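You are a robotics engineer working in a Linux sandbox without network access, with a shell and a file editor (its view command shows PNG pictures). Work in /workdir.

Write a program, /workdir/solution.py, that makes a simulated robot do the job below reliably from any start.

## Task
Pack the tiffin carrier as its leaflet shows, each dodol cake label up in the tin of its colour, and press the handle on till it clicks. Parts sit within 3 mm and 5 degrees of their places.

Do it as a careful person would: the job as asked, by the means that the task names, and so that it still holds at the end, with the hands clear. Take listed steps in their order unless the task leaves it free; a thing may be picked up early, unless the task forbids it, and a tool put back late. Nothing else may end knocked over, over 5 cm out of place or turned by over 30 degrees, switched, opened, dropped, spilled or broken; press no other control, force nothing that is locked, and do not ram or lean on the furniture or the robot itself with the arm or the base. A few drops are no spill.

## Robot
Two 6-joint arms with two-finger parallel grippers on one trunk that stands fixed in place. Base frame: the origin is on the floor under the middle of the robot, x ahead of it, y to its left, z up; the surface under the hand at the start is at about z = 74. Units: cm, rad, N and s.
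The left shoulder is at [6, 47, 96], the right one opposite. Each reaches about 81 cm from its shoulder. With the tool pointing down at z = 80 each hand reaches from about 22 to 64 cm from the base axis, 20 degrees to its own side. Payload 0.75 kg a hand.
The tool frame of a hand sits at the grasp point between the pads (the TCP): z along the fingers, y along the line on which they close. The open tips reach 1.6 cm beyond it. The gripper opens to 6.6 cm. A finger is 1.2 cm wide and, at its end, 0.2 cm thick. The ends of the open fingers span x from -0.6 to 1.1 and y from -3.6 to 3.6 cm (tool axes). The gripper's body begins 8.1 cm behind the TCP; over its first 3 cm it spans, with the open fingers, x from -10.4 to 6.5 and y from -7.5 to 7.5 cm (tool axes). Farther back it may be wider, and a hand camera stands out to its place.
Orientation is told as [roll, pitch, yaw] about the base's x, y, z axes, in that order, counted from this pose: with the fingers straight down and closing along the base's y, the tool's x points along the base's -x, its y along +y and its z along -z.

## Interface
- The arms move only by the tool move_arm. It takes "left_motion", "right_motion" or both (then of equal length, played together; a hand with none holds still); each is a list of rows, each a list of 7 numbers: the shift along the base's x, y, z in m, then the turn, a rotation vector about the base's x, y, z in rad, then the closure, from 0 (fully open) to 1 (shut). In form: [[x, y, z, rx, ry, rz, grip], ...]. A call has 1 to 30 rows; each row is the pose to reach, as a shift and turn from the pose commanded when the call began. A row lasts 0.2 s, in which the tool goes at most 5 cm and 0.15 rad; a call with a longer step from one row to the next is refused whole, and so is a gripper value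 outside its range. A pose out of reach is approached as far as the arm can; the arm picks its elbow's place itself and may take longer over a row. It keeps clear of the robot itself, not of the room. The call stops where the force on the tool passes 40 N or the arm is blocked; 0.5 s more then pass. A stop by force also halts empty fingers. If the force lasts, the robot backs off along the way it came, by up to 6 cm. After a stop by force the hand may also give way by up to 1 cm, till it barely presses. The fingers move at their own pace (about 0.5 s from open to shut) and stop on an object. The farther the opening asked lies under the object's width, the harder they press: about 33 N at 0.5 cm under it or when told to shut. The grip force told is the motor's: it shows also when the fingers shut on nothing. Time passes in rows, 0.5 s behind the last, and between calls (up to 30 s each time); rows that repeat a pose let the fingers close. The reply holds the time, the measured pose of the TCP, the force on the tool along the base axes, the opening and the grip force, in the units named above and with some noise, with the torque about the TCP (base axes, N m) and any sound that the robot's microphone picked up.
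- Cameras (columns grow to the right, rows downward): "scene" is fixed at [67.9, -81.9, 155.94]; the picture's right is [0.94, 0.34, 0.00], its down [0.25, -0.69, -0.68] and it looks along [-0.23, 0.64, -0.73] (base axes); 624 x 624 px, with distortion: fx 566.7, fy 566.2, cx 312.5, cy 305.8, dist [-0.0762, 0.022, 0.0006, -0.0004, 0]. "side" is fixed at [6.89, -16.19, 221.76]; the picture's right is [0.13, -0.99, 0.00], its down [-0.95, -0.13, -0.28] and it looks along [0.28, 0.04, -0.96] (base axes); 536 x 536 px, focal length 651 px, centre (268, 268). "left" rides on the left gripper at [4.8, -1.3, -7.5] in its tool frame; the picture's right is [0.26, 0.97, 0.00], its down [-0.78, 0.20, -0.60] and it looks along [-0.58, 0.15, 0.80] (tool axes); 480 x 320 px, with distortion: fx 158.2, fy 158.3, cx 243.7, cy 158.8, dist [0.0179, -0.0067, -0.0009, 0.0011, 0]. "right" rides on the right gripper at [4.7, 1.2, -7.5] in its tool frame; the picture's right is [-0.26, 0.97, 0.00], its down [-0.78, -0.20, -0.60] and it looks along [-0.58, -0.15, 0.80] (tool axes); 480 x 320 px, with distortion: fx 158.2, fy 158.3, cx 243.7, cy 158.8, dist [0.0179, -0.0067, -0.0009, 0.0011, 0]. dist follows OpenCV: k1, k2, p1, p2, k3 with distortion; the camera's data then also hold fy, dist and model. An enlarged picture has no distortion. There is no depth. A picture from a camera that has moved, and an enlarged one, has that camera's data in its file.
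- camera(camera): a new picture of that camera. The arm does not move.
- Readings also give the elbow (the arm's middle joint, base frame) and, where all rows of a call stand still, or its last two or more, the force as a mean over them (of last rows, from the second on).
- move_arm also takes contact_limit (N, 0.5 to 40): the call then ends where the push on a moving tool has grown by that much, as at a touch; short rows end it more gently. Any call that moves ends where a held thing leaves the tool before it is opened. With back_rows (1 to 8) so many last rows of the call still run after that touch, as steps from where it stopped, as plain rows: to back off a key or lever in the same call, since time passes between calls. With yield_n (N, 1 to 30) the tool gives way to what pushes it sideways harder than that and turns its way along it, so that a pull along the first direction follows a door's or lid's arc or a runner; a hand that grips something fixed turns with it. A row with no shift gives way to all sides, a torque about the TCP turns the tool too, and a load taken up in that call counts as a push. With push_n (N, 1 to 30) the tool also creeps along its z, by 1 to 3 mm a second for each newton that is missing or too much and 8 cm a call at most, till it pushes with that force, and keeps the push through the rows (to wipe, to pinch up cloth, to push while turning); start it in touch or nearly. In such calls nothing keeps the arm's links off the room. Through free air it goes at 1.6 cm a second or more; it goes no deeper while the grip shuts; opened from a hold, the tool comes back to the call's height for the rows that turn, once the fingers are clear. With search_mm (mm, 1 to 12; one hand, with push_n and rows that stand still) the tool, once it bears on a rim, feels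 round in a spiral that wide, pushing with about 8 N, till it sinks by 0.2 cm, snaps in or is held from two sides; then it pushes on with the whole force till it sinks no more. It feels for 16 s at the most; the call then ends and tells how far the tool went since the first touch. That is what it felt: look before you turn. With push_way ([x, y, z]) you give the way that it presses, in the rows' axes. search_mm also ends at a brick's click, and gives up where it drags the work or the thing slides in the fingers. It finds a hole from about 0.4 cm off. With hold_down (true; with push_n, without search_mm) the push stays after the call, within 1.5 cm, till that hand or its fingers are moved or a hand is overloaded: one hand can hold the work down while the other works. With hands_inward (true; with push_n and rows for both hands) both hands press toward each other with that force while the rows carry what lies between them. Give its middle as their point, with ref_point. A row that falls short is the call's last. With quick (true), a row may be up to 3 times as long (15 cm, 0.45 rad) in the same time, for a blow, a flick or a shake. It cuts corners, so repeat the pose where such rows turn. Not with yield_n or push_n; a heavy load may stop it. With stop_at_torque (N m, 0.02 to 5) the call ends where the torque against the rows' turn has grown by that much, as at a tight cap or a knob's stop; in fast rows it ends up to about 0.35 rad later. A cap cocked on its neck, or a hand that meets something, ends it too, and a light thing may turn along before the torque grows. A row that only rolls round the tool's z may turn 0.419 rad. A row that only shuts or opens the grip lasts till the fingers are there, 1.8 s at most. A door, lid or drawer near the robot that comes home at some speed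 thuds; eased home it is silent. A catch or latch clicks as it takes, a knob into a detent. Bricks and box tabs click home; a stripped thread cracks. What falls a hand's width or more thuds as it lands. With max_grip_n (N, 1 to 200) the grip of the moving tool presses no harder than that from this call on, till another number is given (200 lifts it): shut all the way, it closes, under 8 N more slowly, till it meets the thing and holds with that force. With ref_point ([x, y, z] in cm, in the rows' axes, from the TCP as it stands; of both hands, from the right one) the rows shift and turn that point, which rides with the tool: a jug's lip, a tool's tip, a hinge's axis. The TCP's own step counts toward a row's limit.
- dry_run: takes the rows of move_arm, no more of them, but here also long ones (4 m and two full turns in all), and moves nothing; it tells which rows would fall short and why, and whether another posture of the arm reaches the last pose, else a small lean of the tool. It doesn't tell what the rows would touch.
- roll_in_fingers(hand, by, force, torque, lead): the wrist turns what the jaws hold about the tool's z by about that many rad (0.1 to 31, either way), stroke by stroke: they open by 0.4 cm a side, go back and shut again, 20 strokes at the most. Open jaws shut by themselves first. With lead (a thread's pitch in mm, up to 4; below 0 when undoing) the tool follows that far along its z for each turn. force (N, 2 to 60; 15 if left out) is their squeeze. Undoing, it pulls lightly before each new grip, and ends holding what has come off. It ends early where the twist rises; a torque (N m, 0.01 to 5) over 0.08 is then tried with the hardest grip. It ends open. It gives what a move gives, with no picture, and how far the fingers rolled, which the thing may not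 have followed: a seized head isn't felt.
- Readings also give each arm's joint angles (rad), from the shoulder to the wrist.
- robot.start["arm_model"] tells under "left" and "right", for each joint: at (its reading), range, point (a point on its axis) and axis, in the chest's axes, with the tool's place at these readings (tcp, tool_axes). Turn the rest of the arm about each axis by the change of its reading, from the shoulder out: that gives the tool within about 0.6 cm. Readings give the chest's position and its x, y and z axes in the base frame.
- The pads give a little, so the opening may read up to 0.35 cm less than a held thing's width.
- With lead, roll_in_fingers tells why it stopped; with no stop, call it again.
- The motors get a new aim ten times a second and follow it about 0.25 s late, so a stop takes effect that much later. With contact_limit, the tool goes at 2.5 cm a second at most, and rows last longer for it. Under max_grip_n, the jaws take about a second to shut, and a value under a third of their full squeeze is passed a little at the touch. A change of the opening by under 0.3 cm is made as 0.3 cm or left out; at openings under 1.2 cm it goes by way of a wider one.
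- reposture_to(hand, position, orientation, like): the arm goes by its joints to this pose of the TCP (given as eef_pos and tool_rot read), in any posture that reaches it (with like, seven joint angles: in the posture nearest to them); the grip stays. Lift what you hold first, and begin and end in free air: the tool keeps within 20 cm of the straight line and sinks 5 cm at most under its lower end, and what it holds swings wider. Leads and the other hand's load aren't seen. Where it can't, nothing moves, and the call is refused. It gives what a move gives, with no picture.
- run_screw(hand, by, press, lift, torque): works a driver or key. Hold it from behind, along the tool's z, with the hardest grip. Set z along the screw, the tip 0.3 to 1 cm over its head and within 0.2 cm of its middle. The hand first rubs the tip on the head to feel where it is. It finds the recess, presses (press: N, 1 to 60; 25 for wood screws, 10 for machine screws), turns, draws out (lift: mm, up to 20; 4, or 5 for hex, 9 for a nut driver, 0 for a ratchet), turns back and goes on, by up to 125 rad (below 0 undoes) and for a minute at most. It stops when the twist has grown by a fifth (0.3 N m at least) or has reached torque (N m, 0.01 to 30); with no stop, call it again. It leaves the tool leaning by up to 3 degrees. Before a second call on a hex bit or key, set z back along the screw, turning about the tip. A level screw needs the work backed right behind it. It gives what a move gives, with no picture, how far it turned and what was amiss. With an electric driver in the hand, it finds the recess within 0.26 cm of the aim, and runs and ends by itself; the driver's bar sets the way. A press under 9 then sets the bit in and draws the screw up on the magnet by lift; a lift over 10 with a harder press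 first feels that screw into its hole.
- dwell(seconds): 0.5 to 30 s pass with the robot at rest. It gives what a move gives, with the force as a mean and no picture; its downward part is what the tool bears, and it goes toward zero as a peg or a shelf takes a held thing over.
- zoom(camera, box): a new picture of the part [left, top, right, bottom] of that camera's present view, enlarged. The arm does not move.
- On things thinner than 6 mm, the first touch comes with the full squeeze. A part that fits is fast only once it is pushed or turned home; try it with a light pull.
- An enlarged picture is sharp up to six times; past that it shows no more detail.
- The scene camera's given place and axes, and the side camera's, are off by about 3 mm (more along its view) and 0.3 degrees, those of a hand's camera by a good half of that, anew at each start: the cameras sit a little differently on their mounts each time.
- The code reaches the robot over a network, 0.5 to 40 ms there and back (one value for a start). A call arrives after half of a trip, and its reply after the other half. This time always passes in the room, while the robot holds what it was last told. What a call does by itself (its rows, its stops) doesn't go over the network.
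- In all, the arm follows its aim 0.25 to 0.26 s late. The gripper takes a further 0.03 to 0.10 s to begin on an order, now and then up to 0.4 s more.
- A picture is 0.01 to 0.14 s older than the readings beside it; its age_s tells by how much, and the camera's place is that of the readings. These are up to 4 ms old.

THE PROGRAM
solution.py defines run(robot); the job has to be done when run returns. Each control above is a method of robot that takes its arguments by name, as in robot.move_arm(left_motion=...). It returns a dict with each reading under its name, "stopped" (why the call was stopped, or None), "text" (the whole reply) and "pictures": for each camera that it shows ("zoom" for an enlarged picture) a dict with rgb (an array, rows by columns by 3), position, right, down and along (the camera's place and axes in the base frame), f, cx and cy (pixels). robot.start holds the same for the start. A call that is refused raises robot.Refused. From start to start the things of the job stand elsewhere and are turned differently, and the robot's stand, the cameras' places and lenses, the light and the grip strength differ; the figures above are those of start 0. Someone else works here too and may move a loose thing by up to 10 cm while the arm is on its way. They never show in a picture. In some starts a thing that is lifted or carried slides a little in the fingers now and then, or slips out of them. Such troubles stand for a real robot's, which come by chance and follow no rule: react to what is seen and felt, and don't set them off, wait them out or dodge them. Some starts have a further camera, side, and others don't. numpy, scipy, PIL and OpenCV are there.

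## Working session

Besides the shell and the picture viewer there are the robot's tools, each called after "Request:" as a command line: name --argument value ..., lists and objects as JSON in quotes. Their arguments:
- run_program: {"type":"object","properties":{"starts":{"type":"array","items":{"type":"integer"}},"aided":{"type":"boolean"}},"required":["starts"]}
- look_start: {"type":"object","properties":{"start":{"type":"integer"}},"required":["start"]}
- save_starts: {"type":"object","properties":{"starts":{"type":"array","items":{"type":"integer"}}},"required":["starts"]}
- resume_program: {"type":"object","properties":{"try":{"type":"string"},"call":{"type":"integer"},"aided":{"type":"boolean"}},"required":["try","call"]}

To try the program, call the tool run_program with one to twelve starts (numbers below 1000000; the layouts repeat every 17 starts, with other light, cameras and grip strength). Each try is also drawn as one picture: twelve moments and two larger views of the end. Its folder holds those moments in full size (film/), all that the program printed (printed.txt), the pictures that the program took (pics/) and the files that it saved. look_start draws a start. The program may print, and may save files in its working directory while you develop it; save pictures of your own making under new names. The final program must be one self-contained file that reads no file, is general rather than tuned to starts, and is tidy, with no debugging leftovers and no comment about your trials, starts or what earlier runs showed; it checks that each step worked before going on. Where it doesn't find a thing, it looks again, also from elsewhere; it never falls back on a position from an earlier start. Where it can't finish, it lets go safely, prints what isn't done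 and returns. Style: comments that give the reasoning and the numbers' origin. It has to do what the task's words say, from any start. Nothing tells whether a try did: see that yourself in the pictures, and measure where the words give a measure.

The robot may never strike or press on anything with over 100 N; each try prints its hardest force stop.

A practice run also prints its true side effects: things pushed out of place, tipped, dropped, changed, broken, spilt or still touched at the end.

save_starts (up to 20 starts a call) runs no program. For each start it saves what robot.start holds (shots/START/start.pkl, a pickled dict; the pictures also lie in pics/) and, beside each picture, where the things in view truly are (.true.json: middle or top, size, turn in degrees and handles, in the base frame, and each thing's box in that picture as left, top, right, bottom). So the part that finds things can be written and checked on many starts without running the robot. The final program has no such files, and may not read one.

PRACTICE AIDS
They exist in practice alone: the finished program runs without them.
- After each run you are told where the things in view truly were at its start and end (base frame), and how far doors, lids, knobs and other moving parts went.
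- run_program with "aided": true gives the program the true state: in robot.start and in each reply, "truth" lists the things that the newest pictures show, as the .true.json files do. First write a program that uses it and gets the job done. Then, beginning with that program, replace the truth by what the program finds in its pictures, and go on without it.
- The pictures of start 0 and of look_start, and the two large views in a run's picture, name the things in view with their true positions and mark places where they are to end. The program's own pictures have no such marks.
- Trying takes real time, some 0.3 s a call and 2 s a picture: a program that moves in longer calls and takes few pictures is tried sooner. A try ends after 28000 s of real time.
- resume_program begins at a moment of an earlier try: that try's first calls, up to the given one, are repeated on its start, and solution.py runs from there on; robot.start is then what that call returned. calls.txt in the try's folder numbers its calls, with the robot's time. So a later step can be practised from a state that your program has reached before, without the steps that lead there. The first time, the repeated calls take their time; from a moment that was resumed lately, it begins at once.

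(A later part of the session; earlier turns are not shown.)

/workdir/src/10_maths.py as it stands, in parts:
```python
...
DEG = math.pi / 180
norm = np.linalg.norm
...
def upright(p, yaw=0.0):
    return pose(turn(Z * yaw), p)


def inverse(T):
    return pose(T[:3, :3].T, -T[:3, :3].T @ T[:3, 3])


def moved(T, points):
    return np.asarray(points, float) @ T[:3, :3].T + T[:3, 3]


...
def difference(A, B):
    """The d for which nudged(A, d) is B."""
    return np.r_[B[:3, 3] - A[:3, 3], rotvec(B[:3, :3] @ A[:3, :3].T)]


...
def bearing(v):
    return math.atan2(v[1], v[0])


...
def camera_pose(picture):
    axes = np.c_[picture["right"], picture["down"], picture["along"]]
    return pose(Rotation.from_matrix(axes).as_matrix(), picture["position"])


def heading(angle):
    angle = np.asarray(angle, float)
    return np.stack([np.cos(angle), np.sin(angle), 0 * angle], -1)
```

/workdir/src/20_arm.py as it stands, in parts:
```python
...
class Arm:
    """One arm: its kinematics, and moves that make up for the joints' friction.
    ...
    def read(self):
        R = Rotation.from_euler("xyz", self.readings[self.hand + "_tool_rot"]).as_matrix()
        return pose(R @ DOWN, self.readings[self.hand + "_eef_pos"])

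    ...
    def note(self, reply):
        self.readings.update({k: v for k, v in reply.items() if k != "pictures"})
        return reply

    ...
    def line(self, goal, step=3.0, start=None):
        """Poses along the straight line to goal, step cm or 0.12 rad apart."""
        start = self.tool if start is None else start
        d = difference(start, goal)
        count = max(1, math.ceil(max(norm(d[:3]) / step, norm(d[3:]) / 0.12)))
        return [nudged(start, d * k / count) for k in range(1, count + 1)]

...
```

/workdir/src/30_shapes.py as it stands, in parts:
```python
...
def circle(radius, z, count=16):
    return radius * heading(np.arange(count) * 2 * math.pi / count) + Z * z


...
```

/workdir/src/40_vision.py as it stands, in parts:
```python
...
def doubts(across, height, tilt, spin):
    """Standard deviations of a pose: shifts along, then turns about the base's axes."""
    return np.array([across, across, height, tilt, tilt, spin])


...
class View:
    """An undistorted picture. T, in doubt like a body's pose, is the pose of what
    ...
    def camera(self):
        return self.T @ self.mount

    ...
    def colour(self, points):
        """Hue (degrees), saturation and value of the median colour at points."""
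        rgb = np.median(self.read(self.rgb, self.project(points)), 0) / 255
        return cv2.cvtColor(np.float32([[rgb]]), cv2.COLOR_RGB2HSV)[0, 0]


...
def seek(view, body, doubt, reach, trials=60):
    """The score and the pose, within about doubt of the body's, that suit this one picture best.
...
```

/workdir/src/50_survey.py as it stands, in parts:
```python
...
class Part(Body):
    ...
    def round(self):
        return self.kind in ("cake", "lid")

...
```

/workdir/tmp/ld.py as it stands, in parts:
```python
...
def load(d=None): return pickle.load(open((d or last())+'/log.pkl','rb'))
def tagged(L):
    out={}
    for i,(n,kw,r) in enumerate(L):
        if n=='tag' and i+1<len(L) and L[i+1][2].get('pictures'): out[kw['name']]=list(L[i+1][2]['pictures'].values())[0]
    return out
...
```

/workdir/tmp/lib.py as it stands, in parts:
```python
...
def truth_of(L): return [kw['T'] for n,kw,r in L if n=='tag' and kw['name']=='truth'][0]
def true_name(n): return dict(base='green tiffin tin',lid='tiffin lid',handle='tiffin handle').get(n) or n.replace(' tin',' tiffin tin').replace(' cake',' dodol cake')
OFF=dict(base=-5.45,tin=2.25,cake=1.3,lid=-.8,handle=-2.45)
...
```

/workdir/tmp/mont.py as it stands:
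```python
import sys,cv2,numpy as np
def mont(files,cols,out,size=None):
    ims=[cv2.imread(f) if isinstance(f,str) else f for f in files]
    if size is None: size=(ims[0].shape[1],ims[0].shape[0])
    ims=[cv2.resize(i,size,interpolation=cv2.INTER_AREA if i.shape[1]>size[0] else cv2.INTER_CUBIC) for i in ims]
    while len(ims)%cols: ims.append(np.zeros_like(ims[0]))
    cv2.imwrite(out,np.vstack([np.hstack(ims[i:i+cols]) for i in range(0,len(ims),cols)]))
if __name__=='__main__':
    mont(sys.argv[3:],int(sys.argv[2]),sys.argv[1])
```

```bash
cd /workdir; cat tmp/lib.py tmp/ld.py tmp/dev.py tmp/c1.py; cat solution.py | tail -60
```

```text
import sys;sys.path.insert(0,'/workdir/tmp')
from ld import *
for f in sorted(glob.glob('/workdir/src/*.py')): exec(compile(open(f).read(),f,'exec'))
def draw(view,bodies,s=2,crop=True):
    im=cv2.resize((255*(view.rgb/255)**.7).astype(np.uint8),None,fx=s,fy=s,interpolation=cv2.INTER_CUBIC);U=[]
    for b,col in zip(bodies,[(0,255,0),(255,0,255),(0,200,255),(255,120,0)]*3):
        _,uv,n,_=view.outline(b);U.append(uv)
        for p in uv: cv2.circle(im,tuple(np.round(((p+.5)*s-.5)*8).astype(int)),7,col,-1,cv2.LINE_AA,3)
    U=np.vstack(U)
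    if crop and len(U)>5:
        a=((U.min(0)-15)*s).astype(int).clip(0);b=((U.max(0)+15)*s).astype(int);im=im[a[1]:b[1],a[0]:b[0]]
    return im
def kind_of(n): return 'base' if n.startswith('green tiffin') else n.split()[-1]
def truth_of(L): return [kw['T'] for n,kw,r in L if n=='tag' and kw['name']=='truth'][0]
def true_name(n): return dict(base='green tiffin tin',lid='tiffin lid',handle='tiffin handle').get(n) or n.replace(' tin',' tiffin tin').replace(' cake',' dodol cake')
OFF=dict(base=-5.45,tin=2.25,cake=1.3,lid=-.8,handle=-2.45)
def versus(part,t):
    c=part.T[:3,3]-OFF[part.kind]*part.T[:3,2]
    return c-t['centre'],tilt_of(part.T)/DEG-t['tilt'],0 if part.round else wrap(yaw_of(part.T)/DEG-t['yaw'],180)
import pickle,glob,sys,cv2,numpy as np
sys.path.insert(0,'/workdir/tmp')
from mont import mont
np.set_printoptions(suppress=True,linewidth=200,precision=2)
def last(): return sorted(glob.glob('/workdir/runs/*'))[-1]
def load(d=None): return pickle.load(open((d or last())+'/log.pkl','rb'))
def tagged(L):
    out={}
    for i,(n,kw,r) in enumerate(L):
        if n=='tag' and i+1<len(L) and L[i+1][2].get('pictures'): out[kw['name']]=list(L[i+1][2]['pictures'].values())[0]
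    return out
def show(ims,cols,size,out='/workdir/tmp/m1.png',names=None):
    res=[]
    for k,im in enumerate(ims):
        s=min(size[0]/im.shape[1],size[1]/im.shape[0]);a=cv2.resize(im[...,::-1],None,fx=s,fy=s,interpolation=cv2.INTER_CUBIC if s>1 else cv2.INTER_AREA)
        b=np.zeros((size[1],size[0],3),np.uint8);b[:a.shape[0],:a.shape[1]]=a[:size[1],:size[0]]
        if names: cv2.putText(b,str(names[k]),(4,14),0,.5,(0,0,0),3);cv2.putText(b,str(names[k]),(4,14),0,.5,(0,255,255),1)
        res.append(b)
    mont(res,cols,out)

import pickle
class Rec:
    """records all calls"""
    def __init__(s,robot): s._r=robot; s.start=robot.start; s.Refused=robot.Refused; s.log=[('start',{},robot.start)]
    def __getattr__(s,n):
        def f(**kw):
            r=getattr(s._r,n)(**kw); s.log.append((n,kw,r)); return r
        return f
    def tag(s,name,**kw): s.log.append(('tag',dict(name=name,**kw),{}))
    def save(s): pickle.dump(s.log,open('log.pkl','wb'))
def dproj(c,p):
    d=np.asarray(p,float)-c['position']
    x=d@c['right']/(d@c['along']); y=d@c['down']/(d@c['along'])
    return c['f']*x+c['cx'], c['f']*y+c['cy']
def dzoom(robot,cam,p,w,arm=None):
    c=dict(robot.start['pictures'][cam])
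    if arm is not None:
        T0=pose(Rotation.from_euler('xyz',robot.start[cam+'_tool_rot']).as_matrix()@DOWN,robot.start[cam+'_eef_pos'])
        D=arm.tool@inverse(T0); c['position']=moved(D,c['position'])
        for k in ('right','down','along'): c[k]=D[:3,:3]@c[k]
    u,v=dproj(c,p); d=norm(np.array(p)-c['position']); h=w*c['f']/d
    H,W=c['rgb'].shape[:2]; h=min(h,H/2); u=np.clip(u,h,W-h); v=np.clip(v,h,H-h)
    return robot.zoom(camera=cam,box=[int(u-h),int(v-h),int(u+h),int(v+h)])
def dlook(arm,P,d,r):
    cam=np.array([4.75,-1.25*arm.side,-7.5]); sight=unit([-.33,.1*arm.side,.94]); best=None; d=unit(d)
    for roll in np.arange(0,6.28,.1):
        R=turn(d*roll)@swing(sight,d); T=pose(R,np.array(P)-r*d-R@cam)
        if arm.reaches(T):
            s=abs(arm.solve(T)[5])*.3+R[2,0]
            if best is None or s<best[0]: best=(s,T)
    return None if best is None else best[1]
exec(open('/workdir/tmp/lib.py').read());import time
for s in (0,2,6,9,10,12):
    L=load(f'/workdir/runs/008_start{s}');t=tagged(L);T=truth_of(L);C=[];t0=time.time();F={};bad=[]
    for k,y in enumerate((-40,0,35)): C+=leads(View(t[f'tile{k}']),np.array([48,y,74.]),25,('tin','lid','cake','handle'))
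    for sc,kind,P,v in sorted(C,key=lambda c:-c[0]):
        if any(norm(p.middle[:2]-Part(kind,P).middle[:2])<3.5 for _,p in F.values()): continue
        r=identify(v,kind,P)
        if r and r[1].name not in F: F[r[1].name]=r
        elif r: bad.append((r[1].name,round(float(r[0]),2)))
    print(s,round(time.time()-t0,1),len(F),bad)
    E_=[versus(p,T[true_name(n)]) for n,(sc,p) in F.items()];m=np.median([e[0] for e in E_],0)
    print('   off',m,' '.join(f"{n[0]}{p.kind[:3]}:{sc:.2f}/{norm((e[0]-m)[:2]):.1f}/{(e[0]-m)[2]:.1f}/{e[1]:.0f}/{e[2]:.0f}" for (n,(sc,p)),e in zip(F.items(),E_)))


import pickle
class Rec:
    """records all calls"""
    def __init__(s,robot): s._r=robot; s.start=robot.start; s.Refused=robot.Refused; s.log=[('start',{},robot.start)]
    def __getattr__(s,n):
        def f(**kw):
            r=getattr(s._r,n)(**kw); s.log.append((n,kw,r)); return r
        return f
    def tag(s,name,**kw): s.log.append(('tag',dict(name=name,**kw),{}))
    def save(s): pickle.dump(s.log,open('log.pkl','wb'))
def dproj(c,p):
    d=np.asarray(p,float)-c['position']
    x=d@c['right']/(d@c['along']); y=d@c['down']/(d@c['along'])
    return c['f']*x+c['cx'], c['f']*y+c['cy']
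def dzoom(robot,cam,p,w,arm=None):
    c=dict(robot.start['pictures'][cam])
    if arm is not None:
        T0=pose(Rotation.from_euler('xyz',robot.start[cam+'_tool_rot']).as_matrix()@DOWN,robot.start[cam+'_eef_pos'])
        D=arm.tool@inverse(T0); c['position']=moved(D,c['position'])
        for k in ('right','down','along'): c[k]=D[:3,:3]@c[k]
    u,v=dproj(c,p); d=norm(np.array(p)-c['position']); h=w*c['f']/d
    H,W=c['rgb'].shape[:2]; h=min(h,H/2); u=np.clip(u,h,W-h); v=np.clip(v,h,H-h)
    return robot.zoom(camera=cam,box=[int(u-h),int(v-h),int(u+h),int(v+h)])
def dlook(arm,P,d,r):
    cam=np.array([4.75,-1.25*arm.side,-7.5]); sight=unit([-.33,.1*arm.side,.94]); best=None; d=unit(d)
    for roll in np.arange(0,6.28,.1):
        R=turn(d*roll)@swing(sight,d); T=pose(R,np.array(P)-r*d-R@cam)
        if arm.reaches(T):
            s=abs(arm.solve(T)[5])*.3+R[2,0]
            if best is None or s<best[0]: best=(s,T)
    return None if best is None else best[1]
def run(robot):
    robot=Rec(robot)
    try: job(robot)
    finally: robot.save()
def job(robot):
    rd=dict(robot.start);L=Arm(robot,'left',rd);R=Arm(robot,'right',rd)
    def park(a): a.follow(a.sweep(pose(turn(Z*-a.side*.9)@DOWN,[11,20*a.side,104])))
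    park(R);park(L)
    T={t['name']:t for t in robot.start['truth']}
    robot.tag('full');r=robot.zoom(camera='scene',box=[0,0,624,624]);T.update({t['name']:t for t in r.get('truth',[])})
    for k,y in enumerate((-40,0,35)): robot.tag(f'tile{k}');dzoom(robot,'scene',[48,y,76],27)
    names=[n for n in T if n.split()[-1] in('tin','cake','lid','handle')]
    robot.tag('truth',T=T)
    for n in names:
        w=12.5 if n.startswith('green tiffin') else 8
        for c in ('scene','side') if ('handle' in n or 'lid' in n or 'green' in n or 'purple' in n) else ('scene',):
            robot.tag(c+':'+n);dzoom(robot,c,T[n]['centre'],w)
    for a,ns in ((L,['yellow tiffin tin','purple tiffin tin']),(R,['green dodol cake','yellow dodol cake','tiffin lid','tiffin handle'])):
        for n in ns:
            p=np.array(T[n]['centre']);out=unit((p-a.shoulder)*[1,1,0]);b=math.atan2(out[1],out[0])
            if norm((p-T['green tiffin tin']['centre'])[:2])<13: continue
            for lean in np.arange(0,1.2,.1):
                Rm=turn(np.cross(out,Z)*lean)@turn(Z*b)@DOWN;G=pose(Rm,p-8*Rm[:,2]);U=shifted(G,Z*(100-G[2,3]))
                if a.reaches(G) and a.reaches(U):break
            a.follow(a.sweep(U)+a.line(G,start=U));a.settle(G,.2,1);robot.tag(a.hand+':'+n,tool=a.tool,opening=a.opening);dzoom(robot,a.hand,p,5 if 'cake' in n else 8,a)
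            a.go(U)
        park(a)
```

```bash
cd /workdir; ls runs; ls shots/0 shots/0/pics; cat shots/0/pics/*scene.true.json | head -c 3500
```

```text
002_start13
003_start13
004_start13
005_start13
006_start20
006_start21
006_start22
007_start15
008_start0
008_start10
008_start12
008_start2
008_start6
008_start9
shots/0:
pics
start.pkl

shots/0/pics:
000_left.json
000_left.png
000_left.true.json
000_right.json
000_right.png
000_right.true.json
000_scene.json
000_scene.png
000_scene.true.json
000_side.json
000_side.png
000_side.true.json
{"time_s": 0.0, "things": [{"name": "green tiffin tin", "centre": [49.0, -6.4, 83.9], "size": [11.7, 9.9, 19.9], "yaw": -102.0, "tilt": 0, "foot_top_z": [74.0, 93.9], "box": [326, 206, 378, 319]}, {"name": "green dodol cake", "centre": [34.4, -56.9, 75.3], "size": [5.6, 5.6, 2.6], "yaw": -117.0, "tilt": 0, "foot_top_z": [74.0, 76.6], "box": [135, 484, 176, 526]}, {"name": "yellow tiffin tin", "centre": [58.6, 31.9, 77.0], "size": [12.5, 9.9, 4.5], "yaw": 132.0, "tilt": 0, "foot_top_z": [74.8, 79.3], "box": [416, 172, 462, 212]}, {"name": "yellow dodol cake", "centre": [34.8, -6.7, 75.3], "size": [5.6, 5.6, 2.6], "yaw": -144.0, "tilt": 0, "foot_top_z": [74.0, 76.6], "box": [271, 268, 298, 295]}, {"name": "red tiffin tin", "centre": [58.4, 15.0, 77.0], "size": [12.5, 9.9, 4.5], "yaw": 107.0, "tilt": 0, "foot_top_z": [74.8, 79.3], "box": [398, 212, 448, 257]}, {"name": "red dodol cake", "centre": [30.1, -36.4, 75.8], "size": [5.6, 5.6, 2.6], "yaw": -3.0, "tilt": 13, "foot_top_z": [74.0, 77.7], "box": [176, 371, 212, 404]}, {"name": "purple tiffin tin", "centre": [38.8, 7.4, 76.8], "size": [12.5, 9.9, 4.5], "yaw": 2.0, "tilt": 7, "foot_top_z": [73.9, 79.6], "box": [296, 214, 355, 261]}, {"name": "purple dodol cake", "centre": [50.2, -24.6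, 76.1], "size": [5.6, 5.6, 2.6], "yaw": -99.0, "tilt": 0, "foot_top_z": [74.8, 77.4], "box": [312, 351, 344, 383]}, {"name": "tiffin lid", "centre": [45.3, -49.2, 76.0], "size": [10.1, 10.1, 2.8], "yaw": -179.0, "tilt": 9, "foot_top_z": [73.9, 78.2], "box": [211, 450, 279, 516]}, {"name": "tiffin handle", "centre": [35.4, -18.3, 75.0], "size": [12.5, 2.0, 4.9], "yaw": -2.0, "tilt": 92, "foot_top_z": [73.8, 76.1], "box": [234, 302, 300, 339]}, {"name": "tiffin tin board", "centre": [44.4, 22.4, 74.4], "size": [25.0, 30.0, 0.8], "yaw": -91.0, "tilt": 0, "foot_top_z": [74.0, 74.8], "box": [289, 171, 438, 262]}, {"name": "tiffin cake board", "centre": [46.5, -35.7, 74.4], "size": [25.0, 30.0, 0.8], "yaw": -92.0, "tilt": 0, "foot_top_z": [74.0, 74.8], "box": [168, 336, 393, 518]}]}
```

View /workdir/start0/pics/000_scene.png

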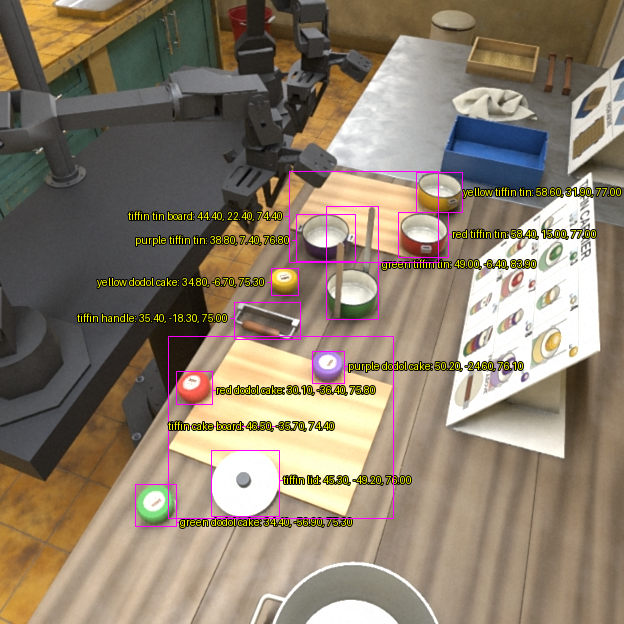

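```bash
cd /workdir; cat > tmp/lay.py <<'E'
import json,glob,numpy as np,cv2,math
def truth(s):
    T={}
    for f in glob.glob(f'/workdir/shots/{s}/pics/*.true.json'):
        for t in json.load(open(f))['things']: T[t['name']]=t
    return T
if __name__=='__main__':
    ims=[]
    for s in range(17):
        T=truth(s);k=2.2;im=np.full((130,330,3),255,np.uint8)
        P=lambda x,y:(int((75-y)*k),int((76-x)*k))
        for n,t in sorted(T.items(),key=lambda a:'board' not in a[0]):
            c=t['centre'];a=math.radians(t['yaw']);u=np.array([math.cos(a),math.sin(a)]);v=u[::-1]*[-1,1]
            col=dict(green=(0,160,0),yellow=(0,190,220),red=(0,0,220),purple=(160,0,130)).get(n.split()[0],(90,90,90))
            if 'board' in n: cv2.polylines(im,[np.array([P(*(c[:2]+i*15*u+j*12.5*v)) for i,j in((1,1),(1,-1),(-1,-1),(-1,1))])],True,(120,170,200),1)
            elif 'handle' in n: cv2.line(im,P(*(c[:2]+6*u)),P(*(c[:2]-6*u)),(20,60,120),5)
            elif 'cake' in n: cv2.circle(im,P(*c[:2]),int(2.8*k),col,-1)
            elif 'tin' in n or 'lid' in n:
                cv2.circle(im,P(*c[:2]),int(5*k),col,2)
                if 'tin' in n: cv2.line(im,P(*(c[:2]+6*u)),P(*(c[:2]-6*u)),col,1)
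        for sd in(1,-1): cv2.circle(im,P(6,47*sd),int(56*k),(200,200,200),1)
        cv2.putText(im,str(s)+' n=%d'%len(T),(3,12),0,.4,(0,0,0),1);cv2.rectangle(im,(0,0),(329,129),(0,0,0),1);ims.append(im)
    ims.append(ims[0]*0)
    cv2.imwrite('/workdir/tmp/m1.png',np.vstack([np.hstack(ims[i:i+3]) for i in range(0,18,3)]))
E
python tmp/lay.py
```

```text
(no output)
```

View /workdir/tmp/m1.png

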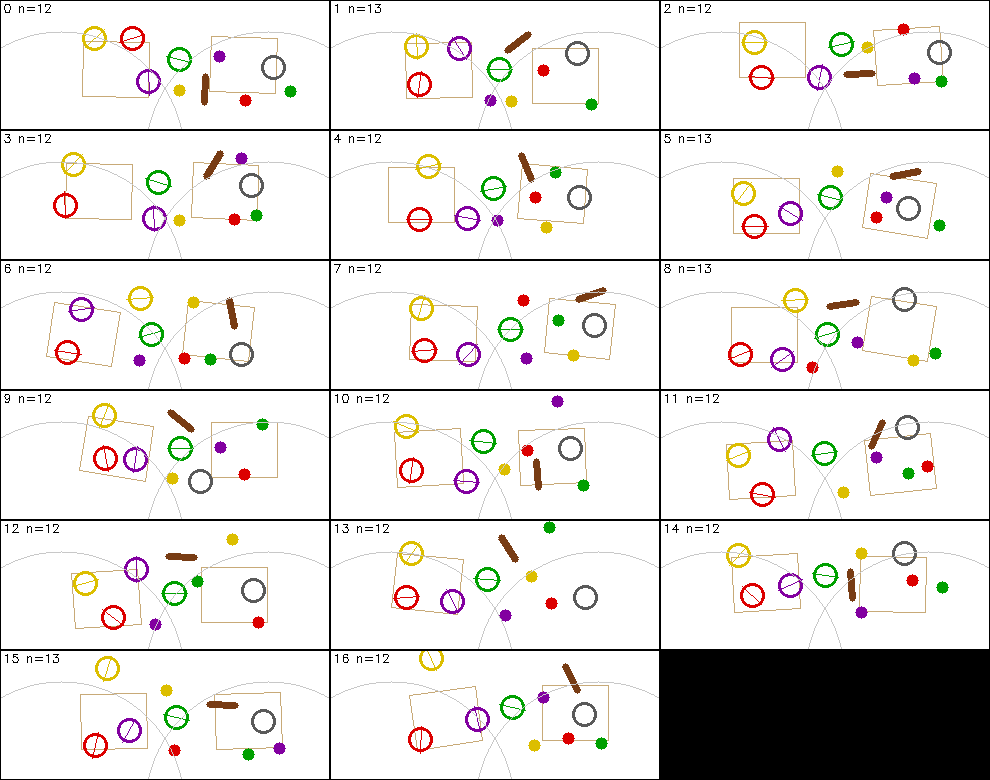

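```bash
cd /workdir; cat > tmp/c2.py <<'E'
exec(open('/workdir/tmp/lib.py').read())
def part_from(n,t):
    p=Part(n,np.eye(4));p.T=upright(np.array(t['centre'])+OFF[p.kind]*Z,t['yaw']*DEG);return p
for s in (0,2,6,9,10,12):
    L=load(f'/workdir/runs/008_start{s}');t=tagged(L);T=truth_of(L);o=[]
    for n in ['base','yellow tin','red tin','purple tin','green cake','yellow cake','red cake','purple cake','lid']:
        p=part_from(n,T[true_name(n)]);v=View(t['tile%d'%np.argmin(abs(np.array([-40,0,35])-p.T[1,3]))])
        sc,p.T=seek(v,p,doubts(.3,.3,.07,1e-5),1.5,30);tw=bearing(moved(inverse(p.T),v.camera[:3,3]))
        if p.kind in('tin','base'): c=v.colour(moved(p.T,RIM*heading(tw+np.linspace(-.9,.9,21))-2.4*Z));c2=v.colour(moved(p.T,RIM*heading(tw+np.linspace(-.9,.9,21))-1.0*Z));o.append('%s %d/%.2f (%d)'%(n[0]+'t',c[0],c[1],c2[0]))
        elif p.kind=='cake': c=v.colour(moved(p.T,circle(2.0,0)));o.append('%s %d/%.2f/%.2f'%(n[0]+'c',c[0],c[1],v.colour(moved(p.T,circle(1.1,0)))[1]))
        else: o.append('lid %.2f %s'%(sc,[np.round(v.colour(moved(p.T,circle(*r)))[1:],2) for r in((.5,KNOB_TOP),(.5,1.5),(3.8,.3))]))
    print(s,' | '.join(o))
E
python tmp/c2.py
```

```text
0 bt 95/0.51 (101) | yt 38/0.82 (40) | rt 9/0.70 (7) | pt 303/0.30 (286) | gc 119/0.43/0.01 | yc 57/0.70/0.04 | rc 4/0.69/0.02 | pc 266/0.43/0.00 | lid 0.79 [array([0.07, 0.61], dtype=float32), array([0.08, 0.61], dtype=float32), array([0., 1.], dtype=float32)]
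2 bt 87/0.57 (93) | yt 33/0.83 (37) | rt 14/0.74 (8) | pt 310/0.43 (296) | gc 111/0.43/0.06 | yc 45/0.80/0.11 | rc 5/0.64/0.07 | pc 276/0.46/0.02 | lid 0.83 [array([0.08, 0.34], dtype=float32), array([0.08, 0.34], dtype=float32), array([0.1 , 0.99], dtype=float32)]
6 bt 90/0.49 (96) | yt 40/0.79 (41) | rt 13/0.73 (9) | pt 330/0.35 (312) | gc 121/0.33/0.02 | yc 47/0.75/0.26 | rc 4/0.71/0.01 | pc 267/0.45/0.02 | lid 0.82 [array([0.06, 0.55], dtype=float32), array([0.06, 0.54], dtype=float32), array([0.02, 1.  ], dtype=float32)]
9 bt 93/0.56 (100) | yt 37/0.84 (38) | rt 18/0.72 (13) | pt 351/0.35 (330) | gc 107/0.48/0.04 | yc 47/0.79/0.10 | rc 7/0.70/0.03 | pc 274/0.45/0.00 | lid 0.69 [array([0.07, 0.25], dtype=float32), array([0.07, 0.25], dtype=float32), array([0.1 , 0.99], dtype=float32)]
10 bt 92/0.50 (103) | yt 36/0.81 (41) | rt 11/0.75 (10) | pt 318/0.27 (288) | gc 119/0.39/0.04 | yc 48/0.74/0.03 | rc 4/0.60/0.03 | pc 264/0.54/0.04 | lid 0.83 [array([0.03, 0.33], dtype=float32), array([0.04, 0.33], dtype=float32), array([0.04, 0.93], dtype=float32)]
12 bt 94/0.44 (106) | yt 34/0.66 (39) | rt 17/0.67 (13) | pt 284/0.43 (275) | gc 103/0.45/0.12 | yc 43/0.80/0.18 | rc 7/0.72/0.13 | pc 277/0.53/0.12 | lid 0.85 [array([0.12, 0.25], dtype=float32), array([0.11, 0.24], dtype=float32), array([0.15, 0.92], dtype=float32)]
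```

```bash
cd /workdir; cat > tmp/c3.py <<'E'
exec(open('/workdir/tmp/lib.py').read())
L=load('/workdir/runs/008_start0');S=L[0][2]
print(np.array(S['arm_model']['right']['range']).T);print(list(S.keys()))
for n,kw,r in L:
    if n=='zoom': print(list(r.keys()));print(r['text'][:200]);print({k:v for k,v in list(r['pictures'].values())[0].items() if k!='rgb'});break
for n,kw,r in L:
    if n=='move_arm': print([k for k in r.keys()]);print(r['text'][:900]);break
print(r.get('truth',[None])[:1])
E
python tmp/c3.py; cat runs/008_start0/calls.txt | head -8; ls runs/008_start0
```

```text
[[-3.05 -1.82  0.    0.03 -3.05 -1.83 -3.05]
 [ 3.05  1.22  0.    3.11  3.05  2.2   3.05]]
['stopped', 'text', 'time', 'left_eef_pos', 'left_tool_rot', 'left_wrist_force', 'left_moment', 'left_opening', 'left_finger_force', 'left_joint angles', 'left_elbow', 'right_eef_pos', 'right_tool_rot', 'right_wrist_force', 'right_moment', 'right_opening', 'right_finger_force', 'right_joint angles', 'right_elbow', 'chest position', 'chest axes', 'truth', 'pictures', 'arm_model']
['stopped', 'text', '0.96 times; it has an f, cx and cy of its own', 'truth', 'pictures']
0.96 times; it has an f, cx and cy of its own
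{'position': array([ 67.9 , -81.9 , 155.94]), 'right': array([0.94, 0.34, 0.  ]), 'down': array([ 0.25, -0.69, -0.68]), 'along': array([-0.23,  0.64, -0.73]), 'f': 543.0, 'cx': 312.1, 'cy': 305.9, 'age_s': 0.087}
['stopped', 'text', 'time', 'left_eef_pos', 'left_tool_rot', 'left_wrist_force', 'left_moment', 'left_opening', 'left_finger_force', 'left_joint angles', 'left_elbow', 'right_eef_pos', 'right_tool_rot', 'right_wrist_force', 'right_moment', 'right_opening', 'right_finger_force', 'right_joint angles', 'right_elbow', "right joints allow a turn about the tool's z of", 'chest position', 'chest axes', 'truth', 'pictures']
time: 2.8
left_eef_pos: [33.08, 12.23, 101.57]
left_tool_rot: [0.014, 0.011, -0.004]
left_wrist_force: [0.1, 1.7, -0.6]
left_moment: [-0.12, -0.05, -0.06]
left_opening: 6.6
left_finger_force: 0.0
left_joint angles: [0.909, 0.297, 0.0, 1.321, 0.002, 1.543, 0.904]
left_elbow: [14.91, 35.6, 122.9]
right_eef_pos: [11.01, -20.0, 104.29]
right_tool_rot: [0.009, -0.002, 0.897]
right_wrist_force: [1.2, 6.6, 1.3]
right_moment: [0.15, -0.1, 0.0]
right_opening: 6.6
right_finger_force: 0.1
right_joint angles: [1.382, -0.279, 0.0, 1.923, 0.007, 1.492, 0.483]
right_elbow: [5.5, -49.5, 126.49]
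right joints allow a turn about the tool's z of: [2.443, -3.491]
chest position: [-0.0, -0.01, 96.0]
chest axes: [[1.0, 0.0, 0.0], [0.0, 1.0, 0.0], [0.0, 0.0, 1.0]]
[{'name': 'green tiffin tin', 'centre': [49.0, -6.4, 83.9], 'size': [11.7, 9.9, 19.9], 'yaw': -102.0, 'tilt': 0, 'foot_top_z': [74.0, 93.9]}]
1 2.8 s move_arm
2 5.1 s move_arm
3 5.1 s zoom
4 5.1 s zoom
5 5.1 s zoom
6 5.1 s zoom
7 5.2 s zoom
8 5.2 s zoom
calls.txt
film
film.png
log.pkl
pics
printed.txt
solution.py
```

```bash
cd /workdir; cat > tmp/c3.py <<'E'
exec(open('/workdir/tmp/lib.py').read())
class RR: pass
for d in ('008_start0','007_start15'):
    L=load('/workdir/runs/'+d);rb=RR();rb.start=L[0][2];rd=dict(rb.start);A={h:Arm(rb,h,rd) for h in('left','right')};o=[]
    for n,kw,r in L:
        if n in('move_arm','dwell'): A['left'].note(r)
        if n=='zoom' and kw['camera'] in A:
            a=A[kw['camera']];dd=difference(a.read,camera_pose(r['pictures']['zoom'])@inverse(a.mount));o.append('%.2f/%.2f'%(norm(dd[:3]),norm(dd[3:])/DEG))
    print(d,' '.join(o))
print([r['stopped'] for n,kw,r in L if r.get('stopped')])
E
python tmp/c3.py; grep -h -i "stopp\|sound\|heard" runs/*/printed.txt | sort | uniq -c | head
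```

```text
008_start0 0.05/0.10 0.06/0.08 0.03/0.04 0.11/0.04 0.05/0.09 0.12/0.09
007_start15 0.02/0.14 0.06/0.18 0.04/0.18 0.04/0.16 0.02/0.15 0.02/0.15 0.14/0.17 0.15/0.16 0.09/0.18 0.09/0.14 0.04/0.10 0.03/0.15 0.05/0.20 0.20/0.17
['stopped in row 2 (left hand): the arm was blocked (hand on the other arm); the commanded pose is now the measured one']
      1 dict_keys(['stopped', 'text', 'time', 'left_eef_pos', 'left_tool_rot', 'left_wrist_force', 'left_moment', 'left_opening', 'left_finger_force', 'left_joint angles', 'left_elbow', 'right_eef_pos', 'right_tool_rot', 'right_wrist_force', 'right_moment', 'right_opening', 'right_finger_force', 'right_joint angles', 'right_elbow', "left joints allow a turn about the tool's z of", 'chest position', 'chest axes', 'pictures']) dict_keys([]) 0.8717234134674072
```

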